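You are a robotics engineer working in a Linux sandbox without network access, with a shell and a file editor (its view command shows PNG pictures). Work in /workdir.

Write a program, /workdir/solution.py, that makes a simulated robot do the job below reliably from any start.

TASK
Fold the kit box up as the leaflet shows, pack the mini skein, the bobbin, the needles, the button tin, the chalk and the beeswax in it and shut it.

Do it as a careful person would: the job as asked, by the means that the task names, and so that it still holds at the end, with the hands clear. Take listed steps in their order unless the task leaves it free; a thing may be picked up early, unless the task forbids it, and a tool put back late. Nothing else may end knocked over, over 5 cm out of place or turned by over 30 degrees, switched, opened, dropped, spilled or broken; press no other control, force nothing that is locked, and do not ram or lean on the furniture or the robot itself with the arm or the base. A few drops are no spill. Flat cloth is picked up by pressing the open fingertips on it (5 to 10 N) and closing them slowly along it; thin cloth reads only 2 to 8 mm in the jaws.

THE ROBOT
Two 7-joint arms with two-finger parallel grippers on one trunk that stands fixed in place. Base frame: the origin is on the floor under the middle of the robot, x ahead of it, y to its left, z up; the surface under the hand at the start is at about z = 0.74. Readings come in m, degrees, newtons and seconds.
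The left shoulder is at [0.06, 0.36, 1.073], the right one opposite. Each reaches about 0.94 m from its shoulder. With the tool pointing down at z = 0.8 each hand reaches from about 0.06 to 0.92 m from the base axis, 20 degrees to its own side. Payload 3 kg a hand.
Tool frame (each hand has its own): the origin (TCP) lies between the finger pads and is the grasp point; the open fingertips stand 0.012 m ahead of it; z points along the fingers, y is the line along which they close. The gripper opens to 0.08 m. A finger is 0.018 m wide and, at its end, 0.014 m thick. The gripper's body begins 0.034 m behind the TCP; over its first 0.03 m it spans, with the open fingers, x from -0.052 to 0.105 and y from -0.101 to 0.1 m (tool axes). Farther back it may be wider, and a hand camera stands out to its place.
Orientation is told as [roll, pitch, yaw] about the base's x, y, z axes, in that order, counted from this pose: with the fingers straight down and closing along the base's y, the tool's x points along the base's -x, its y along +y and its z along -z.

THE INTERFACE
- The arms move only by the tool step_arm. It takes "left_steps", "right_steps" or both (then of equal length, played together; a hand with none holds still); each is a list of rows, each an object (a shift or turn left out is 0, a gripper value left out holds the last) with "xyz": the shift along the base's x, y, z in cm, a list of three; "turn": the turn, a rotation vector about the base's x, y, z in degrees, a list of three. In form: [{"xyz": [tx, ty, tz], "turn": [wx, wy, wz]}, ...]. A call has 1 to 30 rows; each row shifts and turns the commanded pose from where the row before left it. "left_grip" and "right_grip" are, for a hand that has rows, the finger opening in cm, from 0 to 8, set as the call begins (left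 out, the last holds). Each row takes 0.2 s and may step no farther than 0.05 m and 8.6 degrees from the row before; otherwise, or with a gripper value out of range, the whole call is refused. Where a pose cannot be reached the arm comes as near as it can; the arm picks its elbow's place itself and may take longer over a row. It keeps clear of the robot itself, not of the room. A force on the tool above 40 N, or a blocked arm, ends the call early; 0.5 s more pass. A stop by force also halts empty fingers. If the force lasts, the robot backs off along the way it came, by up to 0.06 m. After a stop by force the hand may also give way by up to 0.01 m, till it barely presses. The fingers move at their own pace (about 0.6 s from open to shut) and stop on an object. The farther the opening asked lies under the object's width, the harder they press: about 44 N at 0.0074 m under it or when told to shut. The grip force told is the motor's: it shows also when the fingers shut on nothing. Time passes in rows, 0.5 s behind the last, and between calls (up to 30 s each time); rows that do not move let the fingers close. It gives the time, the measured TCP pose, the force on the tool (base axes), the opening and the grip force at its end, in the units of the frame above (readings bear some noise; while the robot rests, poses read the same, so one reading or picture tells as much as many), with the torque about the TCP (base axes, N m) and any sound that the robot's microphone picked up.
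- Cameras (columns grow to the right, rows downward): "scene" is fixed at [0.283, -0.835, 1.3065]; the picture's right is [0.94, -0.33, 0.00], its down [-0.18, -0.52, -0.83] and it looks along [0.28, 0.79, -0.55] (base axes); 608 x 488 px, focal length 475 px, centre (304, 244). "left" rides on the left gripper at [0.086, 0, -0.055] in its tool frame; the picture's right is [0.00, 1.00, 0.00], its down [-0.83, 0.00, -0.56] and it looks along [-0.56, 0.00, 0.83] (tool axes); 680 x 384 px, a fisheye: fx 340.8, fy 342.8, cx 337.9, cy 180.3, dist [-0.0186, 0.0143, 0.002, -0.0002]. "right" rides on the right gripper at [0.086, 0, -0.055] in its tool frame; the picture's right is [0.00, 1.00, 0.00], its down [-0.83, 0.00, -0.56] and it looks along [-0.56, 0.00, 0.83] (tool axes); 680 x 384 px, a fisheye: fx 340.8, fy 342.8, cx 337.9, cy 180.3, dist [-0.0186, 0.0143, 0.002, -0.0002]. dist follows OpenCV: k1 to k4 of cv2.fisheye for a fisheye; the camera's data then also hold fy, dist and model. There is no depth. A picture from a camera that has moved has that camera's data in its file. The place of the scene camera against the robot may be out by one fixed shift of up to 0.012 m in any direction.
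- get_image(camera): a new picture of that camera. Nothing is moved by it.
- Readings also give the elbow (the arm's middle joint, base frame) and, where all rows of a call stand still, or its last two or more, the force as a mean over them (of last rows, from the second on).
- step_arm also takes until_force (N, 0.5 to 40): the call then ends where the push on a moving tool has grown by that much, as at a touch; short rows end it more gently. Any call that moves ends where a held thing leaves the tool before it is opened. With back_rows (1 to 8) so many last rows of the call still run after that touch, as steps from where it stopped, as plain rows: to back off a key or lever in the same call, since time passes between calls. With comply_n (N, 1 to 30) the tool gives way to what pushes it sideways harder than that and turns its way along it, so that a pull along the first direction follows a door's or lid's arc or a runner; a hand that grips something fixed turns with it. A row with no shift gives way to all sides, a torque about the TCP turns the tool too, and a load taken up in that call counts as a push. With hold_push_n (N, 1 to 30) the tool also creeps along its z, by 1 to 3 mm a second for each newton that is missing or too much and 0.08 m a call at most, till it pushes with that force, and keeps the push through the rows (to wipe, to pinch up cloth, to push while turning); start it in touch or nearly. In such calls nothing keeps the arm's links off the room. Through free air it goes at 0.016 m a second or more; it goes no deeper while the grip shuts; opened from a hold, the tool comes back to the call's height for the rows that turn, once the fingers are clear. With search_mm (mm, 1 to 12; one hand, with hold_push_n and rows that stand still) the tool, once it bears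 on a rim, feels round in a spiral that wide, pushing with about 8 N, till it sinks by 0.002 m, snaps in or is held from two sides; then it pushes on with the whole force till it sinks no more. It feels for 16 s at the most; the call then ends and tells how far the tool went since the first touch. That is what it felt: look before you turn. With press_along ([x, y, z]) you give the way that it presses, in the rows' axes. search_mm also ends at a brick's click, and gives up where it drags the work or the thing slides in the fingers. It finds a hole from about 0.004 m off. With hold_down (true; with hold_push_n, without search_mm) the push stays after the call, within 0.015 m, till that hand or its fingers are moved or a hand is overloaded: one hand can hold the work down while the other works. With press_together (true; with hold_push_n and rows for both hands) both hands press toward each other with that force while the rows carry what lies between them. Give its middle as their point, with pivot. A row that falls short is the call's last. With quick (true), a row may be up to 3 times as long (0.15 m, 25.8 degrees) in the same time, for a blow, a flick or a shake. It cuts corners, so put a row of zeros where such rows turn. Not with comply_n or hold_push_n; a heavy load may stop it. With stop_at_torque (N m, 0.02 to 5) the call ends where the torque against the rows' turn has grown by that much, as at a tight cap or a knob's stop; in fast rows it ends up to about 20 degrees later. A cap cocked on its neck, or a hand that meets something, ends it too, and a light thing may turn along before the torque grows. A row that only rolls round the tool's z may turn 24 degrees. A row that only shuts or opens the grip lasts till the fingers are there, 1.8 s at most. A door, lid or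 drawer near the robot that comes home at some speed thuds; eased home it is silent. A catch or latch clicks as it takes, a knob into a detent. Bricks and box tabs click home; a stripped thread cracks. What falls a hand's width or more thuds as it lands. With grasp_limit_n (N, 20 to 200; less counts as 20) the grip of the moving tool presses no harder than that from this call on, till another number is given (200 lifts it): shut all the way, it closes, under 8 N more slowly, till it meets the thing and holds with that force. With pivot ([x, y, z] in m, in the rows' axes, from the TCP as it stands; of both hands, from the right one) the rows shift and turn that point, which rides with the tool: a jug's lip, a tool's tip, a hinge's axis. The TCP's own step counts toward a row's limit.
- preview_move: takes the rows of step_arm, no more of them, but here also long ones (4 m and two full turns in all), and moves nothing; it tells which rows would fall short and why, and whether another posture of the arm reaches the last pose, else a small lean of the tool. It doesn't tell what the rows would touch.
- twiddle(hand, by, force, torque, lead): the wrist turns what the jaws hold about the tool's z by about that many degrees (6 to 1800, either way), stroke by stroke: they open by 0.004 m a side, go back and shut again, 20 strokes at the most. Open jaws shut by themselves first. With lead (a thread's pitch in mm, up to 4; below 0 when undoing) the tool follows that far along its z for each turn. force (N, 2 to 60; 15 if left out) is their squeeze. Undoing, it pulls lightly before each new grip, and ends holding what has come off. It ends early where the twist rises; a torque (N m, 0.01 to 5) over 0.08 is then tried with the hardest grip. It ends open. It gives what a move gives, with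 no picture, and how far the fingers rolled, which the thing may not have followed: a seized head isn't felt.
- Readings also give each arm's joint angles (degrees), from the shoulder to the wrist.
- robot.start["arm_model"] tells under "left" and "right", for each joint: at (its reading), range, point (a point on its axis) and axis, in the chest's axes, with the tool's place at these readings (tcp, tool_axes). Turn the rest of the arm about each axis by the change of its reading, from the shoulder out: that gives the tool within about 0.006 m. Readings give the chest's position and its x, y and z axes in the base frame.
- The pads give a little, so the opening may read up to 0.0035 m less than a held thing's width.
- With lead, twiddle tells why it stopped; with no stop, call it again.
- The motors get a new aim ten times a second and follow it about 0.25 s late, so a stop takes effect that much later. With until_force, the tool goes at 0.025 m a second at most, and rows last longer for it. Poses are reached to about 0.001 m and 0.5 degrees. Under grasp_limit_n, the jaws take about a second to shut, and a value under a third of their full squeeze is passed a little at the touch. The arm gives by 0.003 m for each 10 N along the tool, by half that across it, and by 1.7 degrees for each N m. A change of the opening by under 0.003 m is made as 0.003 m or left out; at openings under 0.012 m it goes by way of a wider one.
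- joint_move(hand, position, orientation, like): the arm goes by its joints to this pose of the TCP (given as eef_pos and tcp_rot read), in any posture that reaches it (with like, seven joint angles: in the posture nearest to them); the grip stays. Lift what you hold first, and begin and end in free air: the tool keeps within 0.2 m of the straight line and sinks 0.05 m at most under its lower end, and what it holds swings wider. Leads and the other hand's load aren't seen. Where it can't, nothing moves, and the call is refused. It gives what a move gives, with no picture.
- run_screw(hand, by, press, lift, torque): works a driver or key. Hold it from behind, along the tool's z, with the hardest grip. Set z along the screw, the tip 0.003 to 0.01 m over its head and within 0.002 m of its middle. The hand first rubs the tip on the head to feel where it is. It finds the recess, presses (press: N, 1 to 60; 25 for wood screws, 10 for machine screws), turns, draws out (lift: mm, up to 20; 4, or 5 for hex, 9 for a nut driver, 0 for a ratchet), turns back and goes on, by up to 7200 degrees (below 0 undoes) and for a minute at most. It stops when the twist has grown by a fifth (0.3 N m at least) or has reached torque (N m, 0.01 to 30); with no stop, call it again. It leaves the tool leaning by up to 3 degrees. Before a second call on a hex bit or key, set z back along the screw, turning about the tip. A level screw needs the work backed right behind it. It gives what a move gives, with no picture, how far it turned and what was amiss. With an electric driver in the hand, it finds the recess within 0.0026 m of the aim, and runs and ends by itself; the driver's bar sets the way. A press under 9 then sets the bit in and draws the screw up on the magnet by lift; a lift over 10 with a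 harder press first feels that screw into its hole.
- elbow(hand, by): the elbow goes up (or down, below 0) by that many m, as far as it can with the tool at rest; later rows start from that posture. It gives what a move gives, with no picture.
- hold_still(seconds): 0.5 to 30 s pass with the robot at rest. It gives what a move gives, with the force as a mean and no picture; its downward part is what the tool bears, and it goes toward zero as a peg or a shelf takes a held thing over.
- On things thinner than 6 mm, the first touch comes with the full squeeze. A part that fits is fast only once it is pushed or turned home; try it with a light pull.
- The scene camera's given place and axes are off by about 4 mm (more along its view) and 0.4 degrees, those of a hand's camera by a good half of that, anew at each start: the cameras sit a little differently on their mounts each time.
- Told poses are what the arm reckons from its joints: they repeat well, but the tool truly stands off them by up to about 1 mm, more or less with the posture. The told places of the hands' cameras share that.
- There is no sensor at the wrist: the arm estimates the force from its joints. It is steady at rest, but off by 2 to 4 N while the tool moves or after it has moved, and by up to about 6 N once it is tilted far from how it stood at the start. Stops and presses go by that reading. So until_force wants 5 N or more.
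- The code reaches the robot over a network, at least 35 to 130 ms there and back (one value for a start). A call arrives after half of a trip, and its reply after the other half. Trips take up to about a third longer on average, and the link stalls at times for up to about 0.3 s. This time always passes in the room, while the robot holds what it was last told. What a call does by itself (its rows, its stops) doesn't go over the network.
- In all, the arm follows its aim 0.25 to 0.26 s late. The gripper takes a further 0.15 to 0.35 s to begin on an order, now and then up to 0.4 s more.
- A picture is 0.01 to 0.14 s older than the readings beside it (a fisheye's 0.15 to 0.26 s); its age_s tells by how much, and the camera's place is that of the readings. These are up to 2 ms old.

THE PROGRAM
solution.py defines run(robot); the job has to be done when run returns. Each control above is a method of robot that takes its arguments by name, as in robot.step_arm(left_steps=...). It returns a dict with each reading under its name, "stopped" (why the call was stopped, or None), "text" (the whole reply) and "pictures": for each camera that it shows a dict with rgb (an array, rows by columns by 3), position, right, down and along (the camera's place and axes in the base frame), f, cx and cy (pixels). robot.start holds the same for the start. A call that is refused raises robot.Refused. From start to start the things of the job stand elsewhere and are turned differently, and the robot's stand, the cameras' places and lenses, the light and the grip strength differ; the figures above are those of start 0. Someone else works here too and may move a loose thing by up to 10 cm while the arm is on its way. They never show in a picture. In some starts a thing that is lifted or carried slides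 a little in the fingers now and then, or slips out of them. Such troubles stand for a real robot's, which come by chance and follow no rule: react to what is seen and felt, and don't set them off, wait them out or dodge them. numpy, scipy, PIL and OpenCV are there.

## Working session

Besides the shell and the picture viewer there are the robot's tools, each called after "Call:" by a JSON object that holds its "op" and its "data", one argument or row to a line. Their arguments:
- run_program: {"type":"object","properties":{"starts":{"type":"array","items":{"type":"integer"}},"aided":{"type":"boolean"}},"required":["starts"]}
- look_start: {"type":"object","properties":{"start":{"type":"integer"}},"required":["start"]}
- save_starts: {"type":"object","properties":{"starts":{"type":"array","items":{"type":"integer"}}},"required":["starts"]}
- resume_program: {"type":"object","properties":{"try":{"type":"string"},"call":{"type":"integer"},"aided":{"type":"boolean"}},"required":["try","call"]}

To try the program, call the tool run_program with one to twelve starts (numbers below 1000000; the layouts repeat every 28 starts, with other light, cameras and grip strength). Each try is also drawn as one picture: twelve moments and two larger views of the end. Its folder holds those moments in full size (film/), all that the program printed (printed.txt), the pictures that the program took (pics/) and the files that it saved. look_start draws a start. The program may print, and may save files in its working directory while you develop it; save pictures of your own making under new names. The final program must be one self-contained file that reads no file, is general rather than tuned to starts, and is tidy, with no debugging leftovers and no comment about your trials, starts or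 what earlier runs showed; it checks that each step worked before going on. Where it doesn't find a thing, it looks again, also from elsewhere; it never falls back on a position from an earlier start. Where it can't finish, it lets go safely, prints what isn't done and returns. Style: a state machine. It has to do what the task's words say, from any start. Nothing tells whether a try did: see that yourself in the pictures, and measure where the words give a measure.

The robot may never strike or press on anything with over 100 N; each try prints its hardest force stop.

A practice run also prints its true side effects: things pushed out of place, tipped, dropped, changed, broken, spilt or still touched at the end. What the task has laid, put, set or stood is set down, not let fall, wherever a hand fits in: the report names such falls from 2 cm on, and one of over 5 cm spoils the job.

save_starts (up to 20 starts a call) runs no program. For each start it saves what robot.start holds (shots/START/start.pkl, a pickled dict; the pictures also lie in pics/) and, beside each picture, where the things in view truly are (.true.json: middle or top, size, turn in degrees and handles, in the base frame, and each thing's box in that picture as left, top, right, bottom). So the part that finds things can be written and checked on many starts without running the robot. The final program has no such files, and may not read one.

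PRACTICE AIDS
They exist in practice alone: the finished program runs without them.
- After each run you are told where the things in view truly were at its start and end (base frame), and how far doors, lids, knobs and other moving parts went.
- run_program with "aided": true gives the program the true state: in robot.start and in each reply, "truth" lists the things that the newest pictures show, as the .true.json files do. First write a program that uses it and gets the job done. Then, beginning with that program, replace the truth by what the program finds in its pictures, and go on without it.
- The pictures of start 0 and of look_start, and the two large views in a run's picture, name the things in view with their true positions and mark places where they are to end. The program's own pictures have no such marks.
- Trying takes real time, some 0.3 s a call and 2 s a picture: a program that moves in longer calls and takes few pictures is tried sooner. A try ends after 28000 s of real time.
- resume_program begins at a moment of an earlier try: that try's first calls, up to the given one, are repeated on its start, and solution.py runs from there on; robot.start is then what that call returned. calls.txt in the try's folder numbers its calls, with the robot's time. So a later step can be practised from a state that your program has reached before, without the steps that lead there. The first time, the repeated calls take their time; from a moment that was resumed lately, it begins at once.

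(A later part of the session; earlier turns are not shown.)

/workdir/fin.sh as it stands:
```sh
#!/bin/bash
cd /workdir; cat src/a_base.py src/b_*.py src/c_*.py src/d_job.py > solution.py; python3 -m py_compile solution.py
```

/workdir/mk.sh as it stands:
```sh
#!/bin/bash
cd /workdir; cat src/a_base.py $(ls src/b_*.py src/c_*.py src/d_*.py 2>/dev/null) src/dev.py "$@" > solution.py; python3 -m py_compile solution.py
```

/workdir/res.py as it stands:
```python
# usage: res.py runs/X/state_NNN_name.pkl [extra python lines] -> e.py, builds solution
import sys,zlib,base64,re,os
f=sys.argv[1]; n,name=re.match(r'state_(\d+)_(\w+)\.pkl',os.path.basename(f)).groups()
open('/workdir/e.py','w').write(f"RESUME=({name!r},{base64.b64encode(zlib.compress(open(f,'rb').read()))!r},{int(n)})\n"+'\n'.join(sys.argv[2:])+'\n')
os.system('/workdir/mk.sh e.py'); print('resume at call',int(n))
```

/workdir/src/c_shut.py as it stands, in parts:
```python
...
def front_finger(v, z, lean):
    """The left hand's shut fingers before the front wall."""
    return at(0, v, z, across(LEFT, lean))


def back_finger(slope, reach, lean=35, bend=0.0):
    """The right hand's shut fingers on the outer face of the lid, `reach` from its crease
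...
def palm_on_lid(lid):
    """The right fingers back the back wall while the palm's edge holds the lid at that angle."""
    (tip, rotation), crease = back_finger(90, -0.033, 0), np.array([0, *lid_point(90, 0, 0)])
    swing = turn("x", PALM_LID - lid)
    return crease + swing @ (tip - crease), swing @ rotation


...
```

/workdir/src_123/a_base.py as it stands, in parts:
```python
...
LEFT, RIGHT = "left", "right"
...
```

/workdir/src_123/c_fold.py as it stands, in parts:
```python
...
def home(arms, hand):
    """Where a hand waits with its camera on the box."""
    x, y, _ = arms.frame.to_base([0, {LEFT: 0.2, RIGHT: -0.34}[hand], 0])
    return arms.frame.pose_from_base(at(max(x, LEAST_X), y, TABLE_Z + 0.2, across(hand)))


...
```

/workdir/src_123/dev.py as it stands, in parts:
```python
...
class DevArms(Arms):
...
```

Call:
{"op": "resume_program", "data": {
  "try": "123_start212",
  "call": 419,
  "aided": true
}}

```text
start 212: the program ran to its end; ended at 831 s after 22 calls; force stops 0; side effects: none; picture: runs/129_start212/film.png
truly, at the start (base frame, m): kit box middle [0.701, -0.059, 0.741], turned -176.0 degrees; mini skein middle [0.614, 0.342, 0.75], turned -15.0 degrees; kit box inside top [0.701, -0.061, 0.743], turned -176.0 degrees; bobbin middle [0.695, 0.419, 0.75], turned -69.0 degrees; needles middle [0.535, 0.427, 0.748], turned -66.0 degrees; button tin middle [0.511, 0.162, 0.749], turned 176.0 degrees; chalk middle [0.663, 0.513, 0.748], turned 145.0 degrees; beeswax middle [0.519, 0.253, 0.748], turned 81.0 degrees; kit box right side middle [0.573, -0.069, 0.741], turned to 0.0 degrees (shut 90.0, open 0.0); kit box front wall middle [0.691, 0.074, 0.741], turned to -0.0 degrees (shut 90.0, open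 0.0); kit box right front ear middle [0.563, 0.063, 0.741], turned to -0.0 degrees (shut 90.0, open 0.0); kit box wall top middle [0.689, 0.103, 0.741], turned to -0.0 degrees (shut 90.0, open 0.0); kit box inner wall middle [0.687, 0.133, 0.741], turned to 0.0 degrees (shut 90.0, open 0.0); kit box left side middle [0.829, -0.05, 0.741], turned to 0.0 degrees (shut 90.0, open 0.0); kit box back wall middle [0.711, -0.192, 0.741], turned to -0.0 degrees (shut 90.0, open 0.0); kit box right back ear middle [0.584, -0.201, 0.741], turned to 0.0 degrees (shut 90.0, open 0.0)
truly, at the end (base frame, m): kit box wall top middle [0.567, -0.011, 0.795], turned to 84.9 degrees (shut 90.0, open 0.0); kit box front wall middle [0.567, -0.008, 0.768], turned to 89.5 degrees (shut 90.0, open 0.0); kit box inner wall middle [0.567, -0.015, 0.769], turned to 94.3 degrees (shut 90.0, open 0.0); kit box lid flap middle [0.567, -0.02, 0.766], turned to 85.7 degrees (shut 90.0, open 0.0); kit box lid middle [0.567, -0.122, 0.791], turned to 94.1 degrees (shut 90.0, open 0.0); kit box left side middle [0.669, -0.115, 0.768], turned to 89.8 degrees (shut 90.0, open 0.0); kit box right lid wing middle [0.473, -0.119, 0.77], turned to 96.4 degrees (shut 90.0, open 0.0); kit box right side middle [0.466, -0.115, 0.768], turned to 89.8 degrees (shut 90.0, open 0.0); kit box back wall middle [0.568, -0.223, 0.768], turned to 87.7 degrees (shut 90.0, open 0.0); kit box leaflet middle [0.944, 0.077, 0.873], turned -86.0 degrees; drilled block middle [0.595, -0.835, 0.752], turned -90.0 degrees
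truly, parts that move: kit box right side turns from 90 (shut) to 0 (open) degrees: 0 at the start, 0 to 89.8 on the way, 89.8 at the end; kit box front wall turns from 90 (shut) to 0 (open) degrees: -0 at the start, -0 to 89.6 on the way, 89.5 at the end; kit box right front ear turns from 90 (shut) to 0 (open) degrees: -0 at the start, -0 to -0 on the way, -0 at the end; kit box wall top turns from 90 (shut) to 0 (open) degrees: -0 at the start, -0 to 84.9 on the way, 84.9 at the end; kit box inner wall turns from 90 (shut) to 0 (open) degrees: 0 at the start, 0 to 94.3 on the way, 94.3 at the end; kit box left side turns from 90 (shut) to 0 (open) degrees: 0 at the start, 0 to 89.8 on the way, 89.8 at the end; kit box back wall turns from 90 (shut) to 0 (open) degrees: -0 at the start, -0 to 90.5 on the way, 87.7 at the end; kit box right back ear turns from 90 (shut) to 0 (open) degrees: 0 at the start, 0 to 91 on the way, 89.5 at the end
The box is folded, packed and shut.
END  | -1,0 y-0 FL=86 LID=94 WT=85 FW=90 IW=94 LW=97 RW=96 LS=90 BW=88 RS=90 LBE=90 RBE=90
```

```bash
cd /workdir; cat $(ls -d runs/*/ | tail -1)log.txt | cut -c1-240 | grep -v -E "travel|go_home"
```

```text
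=== shut #419
   == track 0.5s #422 (0.569,-0.120,0.1) q=0.99 err 0.6,-0.9,0.1 RS=90 LS=90/90 RFE=90 LFE=90 RBE=90 LBE=90 FW=87/90 WT=87/85 IW=92/94 BW=43/42 LID=23/27 RW=98/96 LW=99/97 FL=45/48
786s #423 shove_li R -0,-336,32 F1,1,0 s-1 L 1,117,39 F3,-0,-1 s20 | -1,1 y-0 RS=90
789s #424 shove_li R -0,-177,32 F0,-0,-0 s-6 | -1,1 y-0 LID=37 BW=49 LBE=90 RBE=91
794s #425 shove_li R -0,-117,32 F1,0,-0 s-8 | -1,1 y-0 LID=31 BW=85
795s #426 shove_li R 0,-117,31 F1,-2,1 s-7 | -2,1 y-0 BW=86
796s #427 shove_li R 1,-118,30 F-1,-1,-0 s-4 | -2,1 y-0 
798s #428 shove_li R 0,-117,28 F0,0,1 s-1 | -2,1 y-0 LID=38 BW=87
799s #429 shove_li R 1,-118,26 F2,-1,0 s2 | -2,1 y-0 LID=45 BW=90
801s #430 shove_li R 1,-119,24 F1,-2,1 s6 | -2,1 y-0 FL=49 LID=56
803s #431 tuck_fla L 1,136,122 F3,1,-1 s4 R -0,-123,24 F0,1,2 s12 | -2,4 y-0 LID=68
807s #432 tuck_fla L 1,96,98 F2,4,-1 s4 | -2,4 y-0 FL=110 LID=66
811s #433 tuck_fla L -0,103,65 F3,3,-3 s5 R 1,-131,34 F-0,-3,8 s20 | -2,4 y-0 FL=108 LID=78
813s #434 tuck_fla L 0,200,199 F1,-0,-2 s-1 | -2,5 y-0 LID=88 BW=88
814s #435 press_li R 0,-132,32 F0,1,1 s23 | -2,5 y-0 LID=93 RBE=90
825s #436 press_lid_ L 0,200,199 F1,0,-2 s-1 R 0,-132,32 F0,1,1 s23 | -2,5 y-0 LID=94
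826s #437 press_li R 0,-148,47 F-1,1,-1 s23 | -2,5 y-0 
829s #438 press_li R -0,-341,200 F0,2,1 s5 | -2,5 y-0 FL=86
=== shut #438
   == track 0.5s #441 (0.568,-0.115,0.0) q=1.00 err 1.2,-0.5,0.0 RS=90/90 LS=90/90 RFE=90 LFE=90 RBE=90/90 LBE=90/90 FW=86/90 WT=87/85 IW=92/94 BW=87/88 LID=90/94 RW=98/96 LW=99/97 FL=88/86
*** The box is folded, packed and shut.
*** END  | -1,0 y-0 FL=86 LID=94 WT=85 FW=90 IW=94 LW=97 RW=96 LS=90 BW=88 RS=90 LBE=90 RBE=90
```

```bash
cd /workdir && cat > /tmp/x3.py <<'EOF'
_m=DevArms.move
_c=[0]
def move(s,paths,*a,**k):
    name=sys._getframe(1).f_code.co_name
    if name=='sweep_lid_up' and len(paths[RIGHT])==16 and not _c[0]:
        return _m(s,{RIGHT:[back_finger(88,0.008,38)]},tag='bad',**k)
    if name=='sweep_lid_up' and k.get('until_force') and not _c[0]:
        _c[0]=1
        return _m(s,{RIGHT:[back_finger(90,-0.02,38)]},*a,tag='bad',**k)
    return _m(s,paths,*a,tag=name[:8],**k)
DevArms.move=move
_t=tuck_flap
_n=[0]
def tuck_flap(a):
    _n[0]+=1
    if _n[0]==1:
        way_up = (0.14, 0.045, 22), (0.16, 0.06, 15), (0.165, 0.08, 15), (0.165, 0.125, 20), (0.165, 0.125, 20)
        a.move({LEFT: [front_finger(*place) for place in way_up]+[home(a,LEFT)], RIGHT: [palm_on_lid(lid) for lid in (62, 64, 66, 66, 72)]})
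        a.move({RIGHT: [palm_on_lid(lid) for lid in range(73,89)]})
    else: _t(a)
MAXSET=4
EOF
python3 res.py runs/123_start212/state_407_shut.pkl "$(cat /tmp/x3.py)"
```

```text
resume at call 407
```

Call:
{"op": "resume_program", "data": {
  "try": "123_start212",
  "call": 407,
  "aided": true
}}

```text
start 212: the program ran to its end; ended at 873 s after 54 calls; force stops 0; side effects: none; picture: runs/130_start212/film.png
truly, at the start (base frame, m): kit box middle [0.701, -0.059, 0.741], turned -176.0 degrees; mini skein middle [0.614, 0.342, 0.75], turned -15.0 degrees; kit box inside top [0.701, -0.061, 0.743], turned -176.0 degrees; bobbin middle [0.695, 0.419, 0.75], turned -69.0 degrees; needles middle [0.535, 0.427, 0.748], turned -66.0 degrees; button tin middle [0.511, 0.162, 0.749], turned 176.0 degrees; chalk middle [0.663, 0.513, 0.748], turned 145.0 degrees; beeswax middle [0.519, 0.253, 0.748], turned 81.0 degrees; kit box right side middle [0.573, -0.069, 0.741], turned to 0.0 degrees (shut 90.0, open 0.0); kit box front wall middle [0.691, 0.074, 0.741], turned to -0.0 degrees (shut 90.0, open 0.0); kit box right front ear middle [0.563, 0.063, 0.741], turned to -0.0 degrees (shut 90.0, open 0.0); kit box wall top middle [0.689, 0.103, 0.741], turned to -0.0 degrees (shut 90.0, open 0.0); kit box inner wall middle [0.687, 0.133, 0.741], turned to 0.0 degrees (shut 90.0, open 0.0); kit box left side middle [0.829, -0.05, 0.741], turned to 0.0 degrees (shut 90.0, open 0.0); kit box back wall middle [0.711, -0.192, 0.741], turned to -0.0 degrees (shut 90.0, open 0.0); kit box right back ear middle [0.584, -0.201, 0.741], turned to 0.0 degrees (shut 90.0, open 0.0)
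truly, at the end (base frame, m): kit box wall top middle [0.568, 0.028, 0.795], turned to 84.7 degrees (shut 90.0, open 0.0); kit box front wall middle [0.568, 0.032, 0.768], turned to 89.5 degrees (shut 90.0, open 0.0); kit box lid flap middle [0.568, 0.02, 0.772], turned to 87.2 degrees (shut 90.0, open 0.0); kit box inner wall middle [0.568, 0.025, 0.769], turned to 94.5 degrees (shut 90.0, open 0.0); kit box lid middle [0.566, -0.082, 0.794], turned to 92.6 degrees (shut 90.0, open 0.0); kit box right lid wing middle [0.472, -0.077, 0.773], turned to 95.9 degrees (shut 90.0, open 0.0); kit box left side middle [0.668, -0.076, 0.768], turned to 89.8 degrees (shut 90.0, open 0.0); kit box right side middle [0.465, -0.074, 0.768], turned to 89.7 degrees (shut 90.0, open 0.0); kit box back wall middle [0.565, -0.183, 0.768], turned to 87.6 degrees (shut 90.0, open 0.0); kit box leaflet middle [0.944, 0.077, 0.873], turned -86.0 degrees
truly, parts that move: kit box right side turns from 90 (shut) to 0 (open) degrees: 0 at the start, 0 to 89.8 on the way, 89.7 at the end; kit box front wall turns from 90 (shut) to 0 (open) degrees: -0 at the start, -0 to 89.6 on the way, 89.5 at the end; kit box right front ear turns from 90 (shut) to 0 (open) degrees: -0 at the start, -0 to -0 on the way, -0 at the end; kit box wall top turns from 90 (shut) to 0 (open) degrees: -0 at the start, -0 to 84.9 on the way, 84.7 at the end; kit box inner wall turns from 90 (shut) to 0 (open) degrees: 0 at the start, 0 to 94.5 on the way, 94.5 at the end; kit box left side turns from 90 (shut) to 0 (open) degrees: 0 at the start, 0 to 89.8 on the way, 89.8 at the end; kit box back wall turns from 90 (shut) to 0 (open) degrees: -0 at the start, -0 to 90.5 on the way, 87.6 at the end; kit box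 right back ear turns from 90 (shut) to 0 (open) degrees: 0 at the start, 0 to 91 on the way, 89.5 at the end
Setback while trying to shut the lid: stopped in row 8 (right hand): the force on the tool changed by as much as was asked; the commanded pose now lies on the row's line, as far along as the tool got
The box is folded, packed and shut.
END  | -1,1 y-0 FL=87 LID=93 LW=96 RW=96 WT=85 FW=90 IW=94 LFE=90 LS=90 BW=88 LBE=90 RBE=90 RS=90
```

```bash
cd /workdir; cat $(ls -d runs/*/ | tail -1)log.txt | cut -c1-240 | grep -v -E "travel|go_home" | sed 's/RS=[0-9\/]* LS=.*IW=[0-9\/]*//'
```

```text
=== shut #407
   == track 0.5s #412 (0.569,-0.115,0.2) q=0.99 err 1.1,-1.2,0.2  BW=31 LID=4/5 RW=96/96 LW=99/97 FL=14/48
   == track 0.2s #417 (0.569,-0.115,0.1) q=1.00 err 0.5,-1.1,0.1  BW=31/30 LID=5/5 RW=99/96 LW=97/97 FL=47/48
766s #418 sweep_li R -0,-326,107 F1,0,1 s-0 L -0,116,40 F3,1,-1 s20 | -1,0 y-0 FL=49 LID=6
771s #419 sweep_li R 0,-117,66 F1,-1,2 s-5 | -1,0 y-0 LID=9 BW=87 LBE=90 RBE=91
772s #420 bad R -0,-117,62 F-1,0,2 s-6 | -1,0 y-0 BW=86
774s #421 bad R 0,-117,50 F0,0,1 s-6 STOP stopped in row 8 (right hand): the force on the tool changed by as much as was a | -1,0 y-0 LID=8 BW=87
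*** Setback while trying to shut the lid: stopped in row 8 (right hand): the force on the tool changed by as much as was asked; the commanded pose now lies on the row's line, as far along as the tool got
776s #422 back_off L 0,156,140 F3,-0,-1 s12 R -0,-157,139 F0,-0,2 s-3 | -1,33 y-0 FL=48 LID=9 BW=64
=== shut #425
   == track 0.5s #428 (0.569,-0.083,-0.1) q=1.00 err 0.6,-1.5,-0.1  BW=30/64 LID=4/4 RW=98/96 LW=99/97 FL=47/48
   == track 0.2s #433 (0.568,-0.083,-0.2) q=1.00 err 0.3,-1.4,-0.2  BW=29/64 LID=5/4 RW=100/96 LW=98/97 FL=47/48
789s #434 sweep_li R 1,-327,103 F1,0,-1 s0 L -0,116,40 F3,2,-2 s18 | -0,-1 y0 LID=5
794s #435 sweep_li R -0,-117,66 F0,-1,2 s-5 | -0,0 y0 LID=10 BW=86
798s #436 sweep_li R 1,-123,65 F-0,-1,0 s5 | -1,0 y0 LID=28 BW=90
801s #437 sweep_li R 1,-122,25 F-1,1,3 s5 | -1,0 y0 LID=53
804s #438 tuck_fla L -1,200,200 F2,-1,-2 s-0 R 0,-123,24 F-2,0,0 s11 | -2,4 y0 LID=69
808s #439 tuck_fla R 1,-130,30 F-0,0,2 s19 | -2,5 y0 LID=85 RS=90
809s #440 press_li R 1,-132,33 F-3,-1,7 s20 | -2,5 y0 LID=87
820s #441 press_lid_ L -1,200,200 F2,-1,-1 s-0 R 1,-132,33 F-2,-1,7 s20 | -2,6 y0 
821s #442 press_li R 1,-148,46 F0,0,1 s20 | -2,5 y0 FL=38 LID=72 BW=85 LBE=89 RBE=89
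824s #443 press_li R 1,-339,199 F1,1,-1 s3 | -2,5 y0 LID=54
=== shut #443
   == track 0.5s #446 (0.567,-0.078,-0.6) q=1.00 err 0.9,0.2,-0.6  BW=48/85 LID=66/54 RW=103/96 LW=104/97 FL=88/38
830s #447 shove_li R 0,-336,32 F-1,1,1 s18 L -0,116,40 F2,2,-1 s15 | -1,-0 y1 BW=50
833s #448 shove_li R 1,-176,32 F-1,-0,0 s12 | -1,-0 y1 LID=53
837s #449 shove_li R 0,-117,32 F-1,-1,0 s11 | -1,-0 y1 LID=52 BW=87 LBE=90 RBE=90
842s #450 shove_li R 0,-118,24 F2,-1,-1 s21 | -1,-0 y1 LID=58 BW=90
845s #451 tuck_fla L -1,135,121 F3,1,0 s3 R -0,-124,24 F-0,1,-1 s28 | -1,5 y-0 LID=75 BW=86
849s #452 tuck_fla L 1,97,99 F3,5,-1 s3 | -1,4 y-0 FL=100 LID=73 LBE=89 RBE=89
853s #453 tuck_fla L 0,104,65 F3,3,-2 s4 R 1,-131,33 F-0,-1,8 s38 | 0,3 y-0 FL=97 LID=84 BW=87
856s #454 tuck_fla L 0,200,199 F2,-0,-1 s-2 | 0,3 y-0 LID=87 LW=96
857s #455 press_li R 0,-132,33 F1,-0,2 s41 | 0,3 y-0 LID=92 BW=88 LBE=90 RBE=90
868s #456 press_lid_ L 0,200,199 F2,-0,-1 s-2 R 0,-132,33 F1,0,3 s41 | -1,3 y-0 LID=93
869s #457 press_li R -0,-148,46 F-1,0,-2 s41 | -1,3 y-0 
871s #458 press_li R -0,-340,201 F0,3,0 s13 | -1,3 y-0 FL=87
=== shut #458
   == track 0.2s #461 (0.567,-0.076,-0.9) q=1.00 err 1.2,-0.6,0.1  BW=86/88 LID=90/93 RW=103/96 LW=104/96 FL=88/87
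*** The box is folded, packed and shut.
*** END  | -1,1 y-0 FL=87 LID=93 LW=96 RW=96 WT=85 FW=90 IW=94 LFE=90 LS=90 BW=88 LBE=90 RBE=90 RS=90
```

```bash
cd /workdir; sed -n 1,12p src/c_fold.py; sed -n 44,430p src/c_fold.py
```

```text
# ----------------------------------------------------------------------------------- folding

CLEAR_Z = 0.11
SQUEEZE_N = 24       # keeps a card's edge on the pad that lifts it
GIVE_PER_N = 0.0005  # how far an arm gives sideways
TIPPING = 11         # degrees by which the tray is tipped to get a finger under an edge
LEAST_X = 0.42       # nearer than this a raised hand crowds its own shoulder


def home(arms, hand):

def lane(hand, v=0.0):
    """Where a hand waits while the left one works on the near side and the right on the far."""
    own = OWN_SIDE[hand]
    return at(-0.14 * own, v + 0.2 * own, 0.16, tool(-45 * own))


def back_off(arms):
    """Takes the hands up and apart, one that holds the card last, lest the card springs away."""
    poses = {hand: arms.pose(hand) for hand in HANDS}
    apart = poses[LEFT][0][:2] - poses[RIGHT][0][:2]
    apart *= 0.04 / np.linalg.norm(apart) if np.linalg.norm(apart) < 0.35 else 0

    def rise(hand):
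        z = poses[hand][0][2]
        return [shifted(poses[hand], *apart * OWN_SIDE[hand] * share, max(least, height - z))
                for share, least, height in ((0.3, 0.03, 0.08), (1, 0.05, 0.14))]

    holding = [hand for hand in HANDS if 0.001 < arms.opening(hand) < 0.015]
    free = [hand for hand in HANDS if hand not in holding]
    for hands in filter(None, [free] + [[hand] for hand in holding]):
        if hands[0] in holding:
            arms.set_grip(hands[0], 0.04, grasp_limit_n=FIRM_N)
        try:
            arms.move({hand: rise(hand) for hand in hands}, step=0.02)
        except Setback:
            if min(arms.pose(hand)[0][2] for hand in hands) < 0.075:
                raise
    v = {hand: pose[0][1] for hand, pose in poses.items()}
    if v[LEFT] - v[RIGHT] < 0.1:
        arms.move({hand: [lane(hand, (v[LEFT] + v[RIGHT]) / 2)] for hand in HANDS})
    go_home(arms)


def drag_blank(arms, goal):
    """Presses a fingertip on the floor and one on the lid and draws the blank toward `goal`.
    The hands go slowly, lest they chatter, and a little too far, for they slip."""
    start, spots = arms.frame, {LEFT: (0, 0.06), RIGHT: (0, -0.24)}

    def press(hand, z, share=0.0):
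        return start.pose_from_base(start.toward(goal, share).pose_to_base(at(*spots[hand], z, across(hand, 15))))

    arms.move({hand: [press(hand, 0.1), press(hand, 0.009)] for hand in HANDS}, dict.fromkeys(HANDS, 0))
    arms.move({hand: [press(hand, 0.003)] * 3 for hand in HANDS}, step=0.001)
    arms.move({hand: [press(hand, 0.003, share) for share in (0.01, 0.03, 0.3, 0.6, 0.9, 1.15)] for hand in HANDS},
              step=0.003)
    arms.frame = goal
    arms.move({hand: [shifted(arms.aimed(hand), dz=dz) for dz in (0, 0.01, 0.1)] for hand in HANDS})


def lift_arc(width, squeezed):
    """(reach, height, tilt) of a pad that squeezes a panel's edge and lifts it, while the
    hand tilts just enough for its other finger to keep the card behind the crease down."""
    for angle in (1.5, 3, *range(5, 26, 2), 28, 31, 35, 40, 45, 50, 55, 55):
        height = width * sind(angle)
        reach = squeezed - width * (1 - cosd(angle)) - HALF_CARD * sind(angle)
        tilt = np.degrees(np.arcsin((height - 0.0035) / 0.09))
        yield reach + 0.006 * max(0, angle - 20) / 35, height - 0.002 * angle / 55, min(tilt, 10)


class SidePanel(NamedTuple):
    crease: float    # its distance from the box's middle line
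    width: float
    v: float
    duck: float      # how much lower the bar has to press on it, once it stands, so as not to tip it
    overbend: float  # the angle at which it is held
    seconds: float   # and for how long


SIDE_WALL = SidePanel(HALF_U, WALL, 0, 0, 147, 15)
LID_WING = SidePanel(LID_U, WING, WING_V, 0.002, 162, 6)


class SideFold:
    """Stands a side wall or a wing up. One hand bars the way on the opposite side; the other
    lifts the panel's edge with a pad and then bends it far enough over to stay upright."""

    # The squeeze makes the far arm give upward and the near one downward.
    SINK = {LEFT: -0.0003, RIGHT: -0.0035}

    def __init__(self, arms, panel, side, other_is_flat):
        self.arms, self.panel, self.side, self.other_is_flat = arms, panel, side, other_is_flat
        self.crease, self.width, self.v = panel.crease, panel.width, panel.v
        self.worker, self.helper = (LEFT, RIGHT) if side == NEAR else (RIGHT, LEFT)
        self.edge = self.crease + self.width
        self.radius = self.width - 0.012
        self.grip = {self.worker: 0.08, self.helper: 0 if other_is_flat else 0.08}

    def pad(self, reach, z, tilt):
        own, side = OWN_SIDE[self.worker], self.side
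        jaw = turn("x", -own * 10) @ turn("y", -side * tilt) @ [-side * 0.04, 0, 0]
        return jaw + [side * reach, self.v, z + FINGER * sind(10)], tool(-90 * own, -side * tilt, own * 10)

    def bar(self, gap, z):
        if self.other_is_flat:
            return at(-self.side * (self.edge + FINGER + gap), self.v, FINGER_THICK * sind(17) + z,
                      tool(0, 0, OWN_SIDE[self.helper] * 17))
        return at(-self.side * (self.crease + HALF_CARD + FINGER + gap), self.v + OWN_SIDE[self.helper] * 0.02,
                  0.003 + z, tool(0, -self.side * 9, 0))

    def push(self, reach, z):
        return at(self.side * (reach + FINGER), self.v, z, tool())

    def bend(self, angle):
        reach, z = self.radius * heading(angle) + 0.0005 * heading(angle + 90)
        return self.push(self.crease + reach, HALF_CARD + z)

    def bent_angle(self):
        u, _, z = self.arms.pose(self.worker)[0]
        return np.degrees(np.arctan2(z - HALF_CARD, abs(u) - FINGER - self.crease) + HALF_CARD / self.radius)

    def close_in(self, poses):
        """Brings the bar down and against the card while the worker passes these five poses."""
        arms, worker, helper = self.arms, self.worker, self.helper
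        arms.travel(RIGHT, lane(RIGHT, self.v), np.interp(self.v, [WING_V, 0], [-55, -25]))
        arms.move({hand: [lane(hand, self.v)] for hand in HANDS})
        arms.move({worker: poses[:3], helper: [self.bar(0.012, 0.14), self.bar(0.007, 0.02), self.bar(0.007, 0.004)]},
                  self.grip)
        arms.creep({worker: poses[3], helper: self.bar(0.007, -0.0003)}, self.grip, 0.0008)
        arms.creep({worker: poses[4], helper: self.bar(-0.001, -0.0003)}, self.grip, 0.0017)

    def squeeze(self, depth):
        bar_z = self.SINK[self.helper] - 0.0007 - (0 if self.other_is_flat else self.panel.duck)
        self.arms.creep({self.worker: self.pad(self.edge - depth, self.SINK[self.worker], -3),
                         self.helper: self.bar(-depth, bar_z)}, self.grip, 0.002, rest=2)
        return (self.arms.force(RIGHT)[0] - self.arms.force(LEFT)[0]) / 2

    def lift_edge(self):
        arms, worker, helper, edge = self.arms, self.worker, self.helper, self.edge
        self.close_in([self.pad(edge + gap, z, -3) for gap, z in
                       ((0.011, 0.14), (0.007, 0.02), (0.007, 0.004), (0.007, 0), (-0.001, -0.0003))])
        depth = 0.0105
        force = self.squeeze(depth)
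        if force < SQUEEZE_N / 3:
            raise Setback("the card's edges are not between the hands")
        if force < SQUEEZE_N - 2:
            depth += min(0.005, (SQUEEZE_N - force) * GIVE_PER_N)
            self.squeeze(depth)
        arms.move({worker: [self.pad(reach, z + 0.7 * self.SINK[worker], tilt)
                            for reach, z, tilt in lift_arc(self.width, edge - depth)]}, step=0.01)
        if abs(arms.force(helper)[0]) < 7:
            raise Setback("the edge slipped off the pad")
        arms.move({worker: [self.pad(edge - 0.009, 0.68 * self.width, 0), self.pad(edge + 0.001, 0.05, 0),
                            self.push(edge + 0.004, 0.045), self.push(edge + 0.004, 0.006)],
                   helper: [self.bar(-0.001, -0.001)]}, step=0.02)

    def run(self, angle):
        """Folds the panel on from the angle at which it stands."""
        arms, worker, helper = self.arms, self.worker, self.helper
        crease, width, overbend = self.crease, self.width, self.panel.overbend
        if angle < 15:
            self.lift_edge()
        else:
            self.close_in([self.push(self.edge + 0.007, z) for z in (0.14, 0.02, 0.006, 0.006, 0.006)])
        rising = [self.push(crease + width * cosd(a) - 0.002, max(0.006, width * sind(a) - 0.017))
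                  for a in (25, 30, 40, 50, 60, 70, 80)]
        arms.move({worker: rising, helper: [self.bar(-0.003, self.SINK[helper] / 2 - 0.001)]}, step=0.01)
        arms.move({worker: [self.bend(a) for a in (*np.linspace(90, overbend, 10), overbend, overbend)]}, step=0.01)
        aim = overbend
        for _ in range(round(self.panel.seconds / 3)):
            aim = np.clip(aim + np.clip(overbend - self.bent_angle(), -4, 4), overbend - 5, overbend + 10)
            arms.move({worker: [self.bend(aim)] * 12}, step=0.001)
        outside = self.push(crease + 0.024, self.radius)
        arms.move({worker: [self.bend(a) for a in np.linspace(overbend, 90, 6)] + [outside],
                   helper: [self.bar(-0.001, -0.001)]}, step=0.01)
        arms.move({worker: [outside, self.push(crease + 0.024, CLEAR_Z)],
                   helper: [self.bar(0.012, 0.006), self.bar(0.012, CLEAR_Z)]})
        arms.move({hand: [shifted(arms.aimed(hand), du=-0.02 * OWN_SIDE[hand], dz=0.04), lane(hand, self.v)]
                   for hand in HANDS})


def wall_grip(hand, side, v, z=0.025, out=0.0):
    return at(side * (HALF_U + out), v, z, across(hand, 12))


def take_wall(arms, hand, side, end):
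    """Pinches a side wall toward that end."""
    v = end * 0.07
    arms.travel(hand, wall_grip(hand, side, v, CLEAR_Z), -15 if (hand, side) == (RIGHT, FAR) else 0)
    arms.move({hand: [wall_grip(hand, side, v, 0.062, 0.003)]}, {hand: 0.04})
    arms.move({hand: [wall_grip(hand, side, v, 0.025, 0.003)]}, may_lean=False)
    arms.move({hand: [wall_grip(hand, side, v)] * 6}, {hand: 0}, may_lean=False)
    if not 0.001 < arms.opening(hand) < 0.005:
        raise Setback("the side wall is not in the jaws")


def leave_wall(arms, hand):
    pose = arms.aimed(hand)
    arms.set_grip(hand, 0.04, rows=3)
    arms.move({hand: [shifted(pose, dz=z - pose[0][2]) for z in (0.062, CLEAR_Z)]})


def tipped(pose, share):
    """A pose that rides with the tray while its far side is raised by that share of TIPPING."""
    pivot, rotation = np.array([-LID_U - WING, 0, 0]), turn("y", -TIPPING * share)
    return pivot + rotation @ (pose[0] - pivot), rotation @ pose[1]


def fold_ear(arms, side, end):
    """One hand takes the side wall and keeps it, the other sweeps its ear well past square."""
    worker = LEFT if end == FRONT else RIGHT
    helper = OTHER[worker]

    def sweep(angle, z=0.024, gap=0.0):
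        along = np.array([-side * sind(angle), end * cosd(angle), 0])
        normal = np.array([side * cosd(angle), end * sind(angle), 0])
        off = HALF_CARD + gap + 0.016 * abs(normal[0]) + FINGER * abs(normal[1])
        return np.array([side * HALF_U, end * EAR_V, z]) + 0.035 * along + off * normal, across(worker, 5)

    arms.travel(worker, sweep(0, CLEAR_Z, 0.024), 0)
    arms.set_grip(worker, 0, rows=1)
    take_wall(arms, helper, side, -end)
    arms.move({worker: [sweep(0, gap=0.024)]}, may_lean=False)
    angles = np.linspace(0, 155, 14)
    arms.move({worker: [sweep(a) for a in angles] + [sweep(angles[-1])] * 2}, step=0.012, may_lean=False)
    arms.wait(3)
    arms.move({worker: [sweep(a) for a in angles[:6:-1]] + [sweep(80, gap=0.008), sweep(80, CLEAR_Z, 0.008)]},
              step=0.02)


def front_point(wall, top, inner, reach, off):
    """(v, z) of the inner wall's point `reach` from its crease and `off` toward its outer face."""
    total = wall + top + inner
    return (np.array([HALF_V, HALF_CARD]) + WALL * heading(wall) + WALL_TOP * heading(wall + top)
            + reach * heading(total) + off * heading(total - 90))


FRONT_U, HALF_OPEN = 0.055, 0.02


def before_front():
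    return pad_at(FRONT_U, (0.275, 0.11), 20, HALF_OPEN)


def raise_front(arms):
    """The right hand, on the far wall, tips the tray so that a left finger gets under the front's
    edge and stands the front wall up."""
    u, half, held = FRONT_U, HALF_OPEN, arms.aimed(RIGHT)
    length = WALL + WALL_TOP + INNER
    edge_rise = (LID_U + WING + u) * sind(TIPPING)

    def scoop(angle, lean, z=0.0):
        if angle + lean < 90:
            return pad_at(u, front_point(angle, 0, 0, INNER, HALF_CARD) + [0, z], lean, half, 0.016)
        return pad_at(u, front_point(angle, 0, 0, INNER - 0.016, HALF_CARD), lean, half)

    arms.move({RIGHT: [tipped(held, 1)] * 3}, step=0.01)
    under = scoop(0, 30, edge_rise)
    arms.move({LEFT: [shifted(under, dv=0.03, dz=0.03), shifted(under, dv=0.025), shifted(under, dv=-0.001)]},
              step=0.02)
    shares = np.linspace(1, 0, 7)[1:]
    arms.move({LEFT: [scoop(np.degrees(np.arcsin(edge_rise * (1 - s) / length)), 30, edge_rise * s)
                      for s in shares],
               RIGHT: [tipped(held, s) for s in shares]})
    arms.move({LEFT: [scoop(a, np.interp(a, [40, 90], [30, 15])) for a in [*range(25, 95, 5), 90, 90]]},
              step=0.01)
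    arms.wait(2)
    arms.move({LEFT: [scoop(a, 20) for a in (80, 70, 60, 50, 40)]
               + [pad_at(u, vz, 20, half) for vz in ((0.215, 0.06), (0.215, 0.11))] + [before_front()]}, step=0.02)


def leading_tip(vz, lean):
    """The left hand with the tip of its leading finger at that (v, z)."""
    return pad_at(FRONT_U, vz, lean, -HALF_OPEN - FINGER_THICK / 2)


def on_inner_wall(wall, top, inner, reach, lean, lead=0.0):
    off = HALF_CARD - lead + FINGER_THICK / 2 * abs(sind(wall + top + inner + lean))
    return leading_tip(front_point(wall, top, inner, reach, off), lean)


def bend_wall_top(arms):
    """Pushes close to the wall top, so that its crease yields before the inner wall's."""
    arms.move({LEFT: [leading_tip((0.215, 0.05), 25)]
               + [on_inner_wall(wall, 0, 0, 0.024, 25) for wall in range(40, 100, 10)]}, step=0.01)
    arms.move({LEFT: [on_inner_wall(90, top, 5, np.interp(top, [30, 90], [0.018, 0.026]),
                                    np.interp(top, [30, 90], [25, 15]), 0.004) for top in range(3, 93, 3)]}, step=0.005)


def right_rolled_front(arms):
    """Stands a front wall up again whose creases are bent already."""
    arms.move({LEFT: [leading_tip((v, 0.061), 12) for v in (0.2, 0.075)]}, step=0.008)


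def front_grip(z, dv=0.0, u=FRONT_U):
    return at(u, HALF_V - WALL_TOP / 2 + dv, z, tool())


def roll_front(arms):
    """Swings the inner wall down over the ears and takes the double wall in the jaws."""
    def pad(total, lean, thick=0.0):
        return pad_at(FRONT_U, front_point(90, 90, total - 180, 0.04, HALF_CARD), lean, -HALF_OPEN - thick)

    arms.move({LEFT: [on_inner_wall(90, 80, inner, 0.036, 12, 0.002) for inner in range(20, 53, 3)]
               + [pad(222, 10, 0.004), pad(230, 6), pad(240, 3), pad(248, 0)]
               + [front_grip(0.0115, -0.003)] * 3}, step=0.002)
    arms.move({LEFT: [front_grip(0.0115)] * 8}, {LEFT: 0}, step=0.002)
    if arms.opening(LEFT) < 0.007:
        raise Setback("the double wall is not in the jaws")


def latch_front(arms):
    """The jaws work the inner wall over the slots and the palm presses its tabs home."""
    for rock in (0.003, 0.006, 0.006):
        if arms.clicks:
            return
        for _ in range(10):
            if arms.opening(LEFT) < 0.01:
                break
            arms.move({LEFT: [front_grip(z) for z in (0.016, 0.006, 0.006, 0.012)]}, {LEFT: 0}, step=0.002)
        arms.move({LEFT: [front_grip(0.0125)] * 3}, {LEFT: 0.014})
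        arms.move({LEFT: [front_grip(0)] + [front_grip(-0.001)] * 3}, {LEFT: 0.005}, step=0.002)
        if arms.clicks < 2:
            arms.move({LEFT: [front_grip(-0.001, dv) for dv in (-rock, rock, 0)]}, step=0.001)
        arms.move({LEFT: [front_grip(0.0115)]}, step=0.004)
    if not arms.clicks:
        raise Setback("the tabs did not click")


def seat_front(arms):
    """With the jaws slack, the palm presses the latched inner wall right down; then they grip again."""
    arms.move({LEFT: [front_grip(0.0125)] * 3}, {LEFT: 0.016})
    arms.move({LEFT: [front_grip(z) for z in (0.001, 0, 0, 0, 0.0115)]}, step=0.002)
    arms.set_grip(LEFT, 0.005, rows=3)


def take_front(arms):
    arms.move({LEFT: [front_grip(z, u=0) for z in (CLEAR_Z, 0.02)]}, {LEFT: 0.03})
    arms.set_grip(LEFT, 0.005)
    if not 0.007 < arms.opening(LEFT) < 0.012:
        raise Setback("the front wall is not in the jaws")


def slide_tray(arms, goal, hands):
    """These hands, of which one holds the tray, take it to `goal`."""
    if not arms.frame.is_near(goal, 0.004, 1):
        arms.move({hand: [arms.frame.pose_from_base(goal.pose_to_base(arms.aimed(hand)))] for hand in hands}, step=0.02)
        arms.frame = goal


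def leave_front(arms):
    pose = arms.aimed(LEFT)
    arms.move({LEFT: [pose] * 4 + [shifted(pose, dz=CLEAR_Z)]}, {LEFT: 0.024})


def lid_point(wall, lid=0.0, reach=LID, off=0.0):
    """(v, z) of the lid's point `reach` from its crease and `off` toward its outer face."""
    return (np.array([-HALF_V, HALF_CARD]) + BACK_WALL * heading(180 - wall)
            + reach * heading(180 - wall - lid) + off * heading(270 - wall - lid))


def flap_grip(wall, lean=0.0, u=0.0):
    """Holds the flap while the lid stands at that angle."""
    return pad_at(u, lid_point(wall) + 0.026 * heading(90 - lean), lean)


def raise_lid(arms):
    """The left hand, on the far wall, tips the tray so that a right finger gets under the
    flap. That hand stands back wall and lid up, then lays them back by the flap, which folds."""
    u, half, held = 0.05, HALF_OPEN, arms.aimed(LEFT)
    edge_rise = (LID_U + WING + u) * sind(TIPPING)

    def scoop(angle, lean, z=0.0):
        if angle + lean < 90:
            return pad_at(u, lid_point(angle, 0, LID + FLAP, HALF_CARD) + [0, z], -lean, -half, 0.016)
        return pad_at(u, lid_point(angle, 0, LID + FLAP - 0.018, HALF_CARD), -lean, -half)

    under = scoop(0, 30, edge_rise)
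    arms.travel(RIGHT, shifted(under, dv=-0.03, dz=0.1), 0)
    arms.move({LEFT: [tipped(held, 1)] * 3, RIGHT: [arms.aimed(RIGHT)]}, {RIGHT: 2 * half}, step=0.01)
    arms.move({RIGHT: [shifted(under, dv=-0.03, dz=0.03), shifted(under, dv=-0.025), shifted(under, dv=0.001)]},
              step=0.02)
    shares = np.linspace(1, 0, 7)[1:]
    rise = np.degrees(edge_rise / (BACK_WALL + LID + FLAP))
    arms.move({RIGHT: [scoop(rise * (1 - s), 30, edge_rise * s) for s in shares],
               LEFT: [tipped(held, s) for s in shares]})
    arms.move({RIGHT: [scoop(a, np.interp(a, [55, 88], [30, 0])) for a in (*range(10, 90, 5), 88)]}, step=0.02)
    arms.move({RIGHT: [flap_grip(90, 0, u)] * 7}, {RIGHT: 0})
    if not 0.001 < arms.opening(RIGHT) < 0.006:
        raise Setback("the flap is not in the jaws")
    arms.move({RIGHT: [flap_grip(a, 0, u) for a in range(85, -5, -5)] + [flap_grip(-0.3, 4, u)] * 5}, step=0.02)
    pose = flap_grip(0, 0, u)
    arms.move({RIGHT: [pose] * 4 + [shifted(pose, dz=CLEAR_Z)]}, {RIGHT: 0.08})
    leave_wall(arms, LEFT)
```

```bash
cd /workdir && cat src/c_pack.py; cat src/c_shut.py | sed -n 1,100p; for i in 213 214 215 216 217 218 219 220 221 222 223; do echo "-- $i"; cut -c1-150 runs/123_start$i/printed.txt; done
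```

```text
# ----------------------------------------------------------------------------------- packing

HOVER_Z = 0.1
CARRY_Z = 0.035      # clears the things on the table
OVER_WALL_Z = 0.075
GRASP_Z = 0.0065
RELEASE_Z = 0.0125   # the palm just clears the walls
GRASP_MARGIN = 0.009
GENTLE_N, FIRM_N = 20, 200
TURNING_V = HALF_V + 0.09
PUT_YAW = -90
NUDGE = 0.04


def bearing(arms, place):
    """The direction from the left shoulder to that (u, v), in the box frame."""
    u, v = place - arms.frame.from_base(arms.chains[LEFT].points[0])[:2]
    return np.degrees(np.arctan2(v, u))


def fly_over(arms, place, yaw):
    """Takes the open left hand over that (u, v), by the joints where the way is long."""
    (tip, rotation), goal = arms.aimed(LEFT), at(*place, HOVER_Z, tool(yaw))
    if np.linalg.norm(tip - goal[0]) > 0.05 or rotation[:, 1] @ goal[1][:, 1] < cosd(30):
        fly(arms, LEFT, goal)
    arms.move({LEFT: [goal] * 3}, {LEFT: 0.08})


def pick(arms, grasp, width):
    def pose(z):
        return at(*grasp.place, z, tool(grasp.yaw))

    fly_over(arms, grasp.place, grasp.yaw)
    arms.move({LEFT: [pose(0.05), pose(0.03)]}, {LEFT: width + 2 * GRASP_MARGIN}, step=0.02)
    arms.move({LEFT: [pose(grasp.z)]}, step=0.006, until_force=12)
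    arms.move({LEFT: [pose(grasp.z)] * 6}, {LEFT: 0}, grasp_limit_n=GENTLE_N)
    if not 0.7 * width < arms.opening(LEFT) < width + 0.008:
        let_go(arms)
        raise Setback("the thing is not squarely in the jaws")


def carry(arms, grasp, u):
    """Takes the thing low over the table to the front wall, turns it there and lifts it."""
    z = CARRY_Z if grasp.place[1] > HALF_V + 0.055 else OVER_WALL_Z
    lifted = at(*grasp.place, z, tool(grasp.yaw))
    places = np.linspace(way_out(arms, lifted)[0][0][:2], [u, TURNING_V], 4)
    wrist = grasp.yaw - bearing(arms, places[0])
    arms.move({LEFT: [lifted] + [at(*place, z, tool(wrist + bearing(arms, place))) for place in places]})
    arms.travel(LEFT, at(u, TURNING_V, z, tool(PUT_YAW)), 0)
    arms.move({LEFT: [at(u, HALF_V + 0.06, OVER_WALL_Z, tool(PUT_YAW))]})


def holds_thing(arms):
    return arms.opening(LEFT) > 0.015 and arms.reply["left_gripper_force"] > GENTLE_N / 4


def let_go(arms):
    pose = arms.aimed(LEFT)
    arms.move({LEFT: [pose] * 4 + [shifted(pose, dz=HOVER_Z - pose[0][2])]},
              {LEFT: min(0.08, arms.opening(LEFT) + 0.012)}, grasp_limit_n=FIRM_N)


def set_down(arms, z):
    if arms.touch_down(LEFT, z, 0.006, 10) > 0.034:
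        raise Setback("something is in the way")
    let_go(arms)


def put(arms, slot):
    arms.move({LEFT: [at(*slot, OVER_WALL_Z, tool(PUT_YAW))]})
    arms.move({LEFT: [at(*slot, 0.036, tool(PUT_YAW))]}, until_force=10)
    if not holds_thing(arms):
        raise Setback("the thing has left the jaws")
    set_down(arms, RELEASE_Z)


def put_back(arms):
    """Sets the thing down on the table before the box."""
    (u, v, _), rotation = arms.pose(LEFT)
    arms.move({LEFT: [at(u, v, OVER_WALL_Z, rotation), at(u, TURNING_V, OVER_WALL_Z, rotation)]})
    set_down(arms, GRASP_Z)


def nudge_thing(arms, nudge):
    """The shut fingers press lightly on a thing's top and draw it along."""
    def pose(place, z):
        return at(*place, z, turn("z", nudge.yaw) @ tool(0, nudge.lean))

    fly_over(arms, nudge.hover, nudge.yaw)
    arms.move({LEFT: [pose(nudge.start, z) for z in (0.08, 0.05, 0.028)]}, {LEFT: 0})
    z = arms.touch_down(LEFT, 0.01, 0.002, 6) - 0.002
    arms.move({LEFT: [pose(nudge.start, z)] * 3 + [pose(nudge.end, z)]}, step=0.003)
    arms.move({LEFT: [pose(nudge.end, z + 0.01), pose(nudge.end, HOVER_Z)]})


# ---------------------------------------------------------------------------------- shutting

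PALM_LID = 62        # how far the upright right hand's palm holds the lid shut


def front_finger(v, z, lean):
    """The left hand's shut fingers before the front wall."""
    return at(0, v, z, across(LEFT, lean))


def back_finger(slope, reach, lean=35, bend=0.0):
    """The right hand's shut fingers on the outer face of the lid, `reach` from its crease
    (below 0: on the back wall), or under its end while it is low."""
    if slope + lean < 90:
        place = lid_point(slope - bend, bend, LID, 0.002) - 0.011 * heading(lean) - 0.02 * heading(90 + lean)
    else:
        place = lid_point(slope - bend, bend, reach, 0.002 + FINGER * abs(sind(slope + lean)))
    return at(0, *place, across(RIGHT, lean))


def palm_on_lid(lid):
    """The right fingers back the back wall while the palm's edge holds the lid at that angle."""
    (tip, rotation), crease = back_finger(90, -0.033, 0), np.array([0, *lid_point(90, 0, 0)])
    swing = turn("x", PALM_LID - lid)
    return crease + swing @ (tip - crease), swing @ rotation


def barring():
    """The left hand's way down to where it keeps the tray from sliding."""
    return [front_finger(*place) for place in ((0.17, 0.09, 20), (0.125, 0.04, 35), (0.116, 0.04, 35))]


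def stand_lid(arms):
    """Holds the lid up by its flap until the crease keeps it high enough for a hand to get under."""
    def grip(wall):
        return flap_grip(wall, np.clip(wall - 45, 0, 40))

    arms.move({RIGHT: [shifted(grip(0), dv=-0.01, dz=0.09), shifted(grip(0), dv=-0.01)], LEFT: barring()}, {LEFT: 0})
    arms.move({RIGHT: [grip(0)] * 7}, {RIGHT: 0})
    if not 0.001 < arms.opening(RIGHT) < 0.006:
        raise Setback("the flap is not in the jaws")
    arms.move({RIGHT: [grip(wall) for wall in (*range(5, 95, 5), 90, 90)]}, step=0.025)
    arms.wait(10)
    arms.move({RIGHT: [grip(wall) for wall in range(85, 35, -5)]}, step=0.025)
    arms.move({RIGHT: [grip(40)] * 3 + [shifted(grip(40), dz=0.065), home(arms, RIGHT)],
               LEFT: [*barring()[::-1], home(arms, LEFT)]}, {RIGHT: 0.05})


def sweep_lid_up(arms, slope, bend):
    """The right hand gets under a low lid, stands it up and slides down its back. The palm's edge
    takes the lid over before the fingers pass the crease, lest they catch on the back wall's top."""
    def off_wall(reach, lean):
        return shifted(back_finger(90, reach, lean), dv=-0.005 * (1 - lean / 35))

    under = back_finger(slope - 4, LID, bend=bend)
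    arms.move({RIGHT: [shifted(under, dv=-0.08, dz=0.26 - under[0][2]), shifted(under, dv=-0.07), under],
               LEFT: barring()}, dict.fromkeys(HANDS, 0))
    rise = np.linspace((slope + 3, LID - 0.02, 35, bend), (88, LID - 0.02, 40, 1.5 * bend), 7)
    arms.move({RIGHT: [back_finger(*place) for place in (*rise, (89, LID - 0.09, 40), (89, 0.012))]}, step=0.02)
    arms.move({RIGHT: [off_wall(0.01, lean) for lean in np.linspace(35, 0, 16)]})
    arms.move({RIGHT: [off_wall(-0.03, 0)]}, step=0.003, until_force=16)


def shove_lid_up(arms):
    """For a lid that has sprung back bent and steep: the right hand pushes the back wall upright."""
    behind = back_finger(89, -0.022, 33)
    arms.move({RIGHT: [shifted(behind, dv=-0.27, dz=0.16), shifted(behind, dv=-0.22)], LEFT: barring()},
              dict.fromkeys(HANDS, 0))
    arms.move({RIGHT: [shifted(behind, dv=-0.06)]}, step=0.015)
    arms.move({RIGHT: [behind]}, step=0.003)
    arms.move({RIGHT: [back_finger(90, *place) for place in np.linspace((-0.022, 33), (-0.03, 0), 20)]})


def tuck_flap(arms):
    """The right hand tips the lid over. The left fingers' corner rubs up the flap's face, which
    keeps the lid against the right palm, and bends it in behind the front wall."""
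    def tuck(lid, flap, reach, gap=0.0):
        way = 90 - lid - flap
        corner = lid_point(90, lid) + reach * heading(way) + (HALF_CARD + gap) * heading(way + 90)
        v, z = corner + FINGER * heading(-20)
        return front_finger(v, max(z, 0.066), 20)

    way_up = (0.14, 0.045, 22), (0.16, 0.06, 15), (0.165, 0.08, 15), (0.165, 0.125, 20), (0.165, 0.125, 20)
    arms.move({LEFT: [front_finger(*place) for place in way_up] + [tuck(70, 48, 0.037, 0.02)],
               RIGHT: [palm_on_lid(lid) for lid in (62, 64, 66, 66, 72)]})
    arms.move({LEFT: [tuck(70, flap, np.interp(flap, [45, 90], [0.037, 0.022])) for flap in range(45, 115, 5)]},
              step=0.005)
    arms.move({LEFT: [tuck(lid - 2, 190 - lid, 0.02) for lid in range(73, 85)],
               RIGHT: [palm_on_lid(lid) for lid in (*range(73, 89), 88, 88)]})
    arms.move({LEFT: [front_finger(0.14, 0.075, 20), front_finger(0.16, 0.12, 10), home(arms, LEFT)]})


def press_lid_home(arms):
    arms.move({RIGHT: [palm_on_lid(lid) for lid in range(89, 94)]})
    arms.wait(10)
    arms.move({RIGHT: [shifted(palm_on_lid(93), dv=-0.015, dz=0.015)]}, step=0.004)
    arms.move({RIGHT: [shifted(palm_on_lid(93), dv=-0.05, dz=0.08), home(arms, RIGHT)]})
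-- 213
Setback while trying to fold the side walls up: stopped in row 10 (left hand): the force on the tool passed its limit at 40 N (the readings are from a
Setback while trying to pack the things: stopped (left hand): the held thing left the tool; the commanded pose is now the measured one
The box is folded, packed and shut.
-- 214
Setback while trying to fold the side walls up: the edge slipped off the pad
The box is folded, packed and shut.
-- 215
Setback while trying to pack the things: stopped in row 9 (left hand): the held thing left the tool; the commanded pose is now the measured one
Setback while trying to pack the things: the thing is not squarely in the jaws
Setback while trying to pack the things: stopped in row 7 (left hand): the held thing left the tool; the commanded pose is now the measured one
Setback while trying to pack the things: the beeswax is not where it was
The box is folded, packed and shut.
-- 216
The box is folded, packed and shut.
-- 217
Setback while trying to lay the flat box where the hands can work on it: stopped in row 6 (right hand): the force on the tool passed its limit at 40 N
Setback while trying to fold the side walls up: the edge slipped off the pad
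Setback while trying to pack the things: the thing is not squarely in the jaws
The box is folded, packed and shut.
-- 218
Setback while trying to lay the flat box where the hands can work on it: stopped in row 12 (right hand): the force on the tool passed its limit at 40 
Setback while trying to pack the things: stopped in row 8 (left hand): the held thing left the tool; the commanded pose is now the measured one
Setback while trying to pack the things: stopped (left hand): the held thing left the tool; the commanded pose is now the measured one
The box is folded, packed and shut.
-- 219
The box is folded, packed and shut.
-- 220
The box is folded, packed and shut.
-- 221
Setback while trying to fold the side walls up: stopped in row 21 (left hand): the force on the tool passed its limit at 40 N (the readings are from a
Setback while trying to pack the things: the thing is not squarely in the jaws
The box is folded, packed and shut.
-- 222
The box is folded, packed and shut.
-- 223
The box is folded, packed and shut.
```

```bash
cd /workdir && python3 v/fake.py $(seq 0 27) 2>&1 | grep -v -E "nudge|^---|===" | sort | uniq -c | sort -rn | head; ./fin.sh; rm -rf src_131; cp -r src src_131; awk 'length>120' solution.py | wc -l; python3 -m pyflakes solution.py 2>&1 | head; wc -l solution.py
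```

```text
     28 The box is folded, packed and shut.
      2   lean [9. 0.] w 0.03370912528670956 z 0.0065
      1   survey.overlook                  gap 240 hand/hand el 0.41 leaf 316 wall 0 L: q4 12 e0 s0 R: q4 20 e0 s-0
      1   survey.overlook                  gap 229 hand/hand el 0.41 leaf 304 wall -0 L: q4 12 e0 s-0 R: q4 20 e0 s-0
      1   survey.overlook                  gap 183 hand/hand el 0.41 leaf 326 wall 1 L: q4 12 e0 s-0 R: q4 20 e0 s-0
      1   survey.overlook                  gap 173 hand/hand el 0.42 leaf 9000 wall 8 L: q4 9 e0 s-0 R: q4 20 e0 s0
      1   pack.pick                        gap 566 fore/fore el 0.42 leaf 9000 wall 32 L: q4 10 e0 s-0
      1   pack.pick                        gap 534 flange/fore el 0.42 leaf 38 wall 34 L: q4 5 e0 s-1
      1   lean [7. 1.] w 0.04 z 0.0065
      1   lean [15.  0.] w 0.034641016151377546 z 0.0065
0
python3.13: No module named pyflakes
1787 solution.py
```

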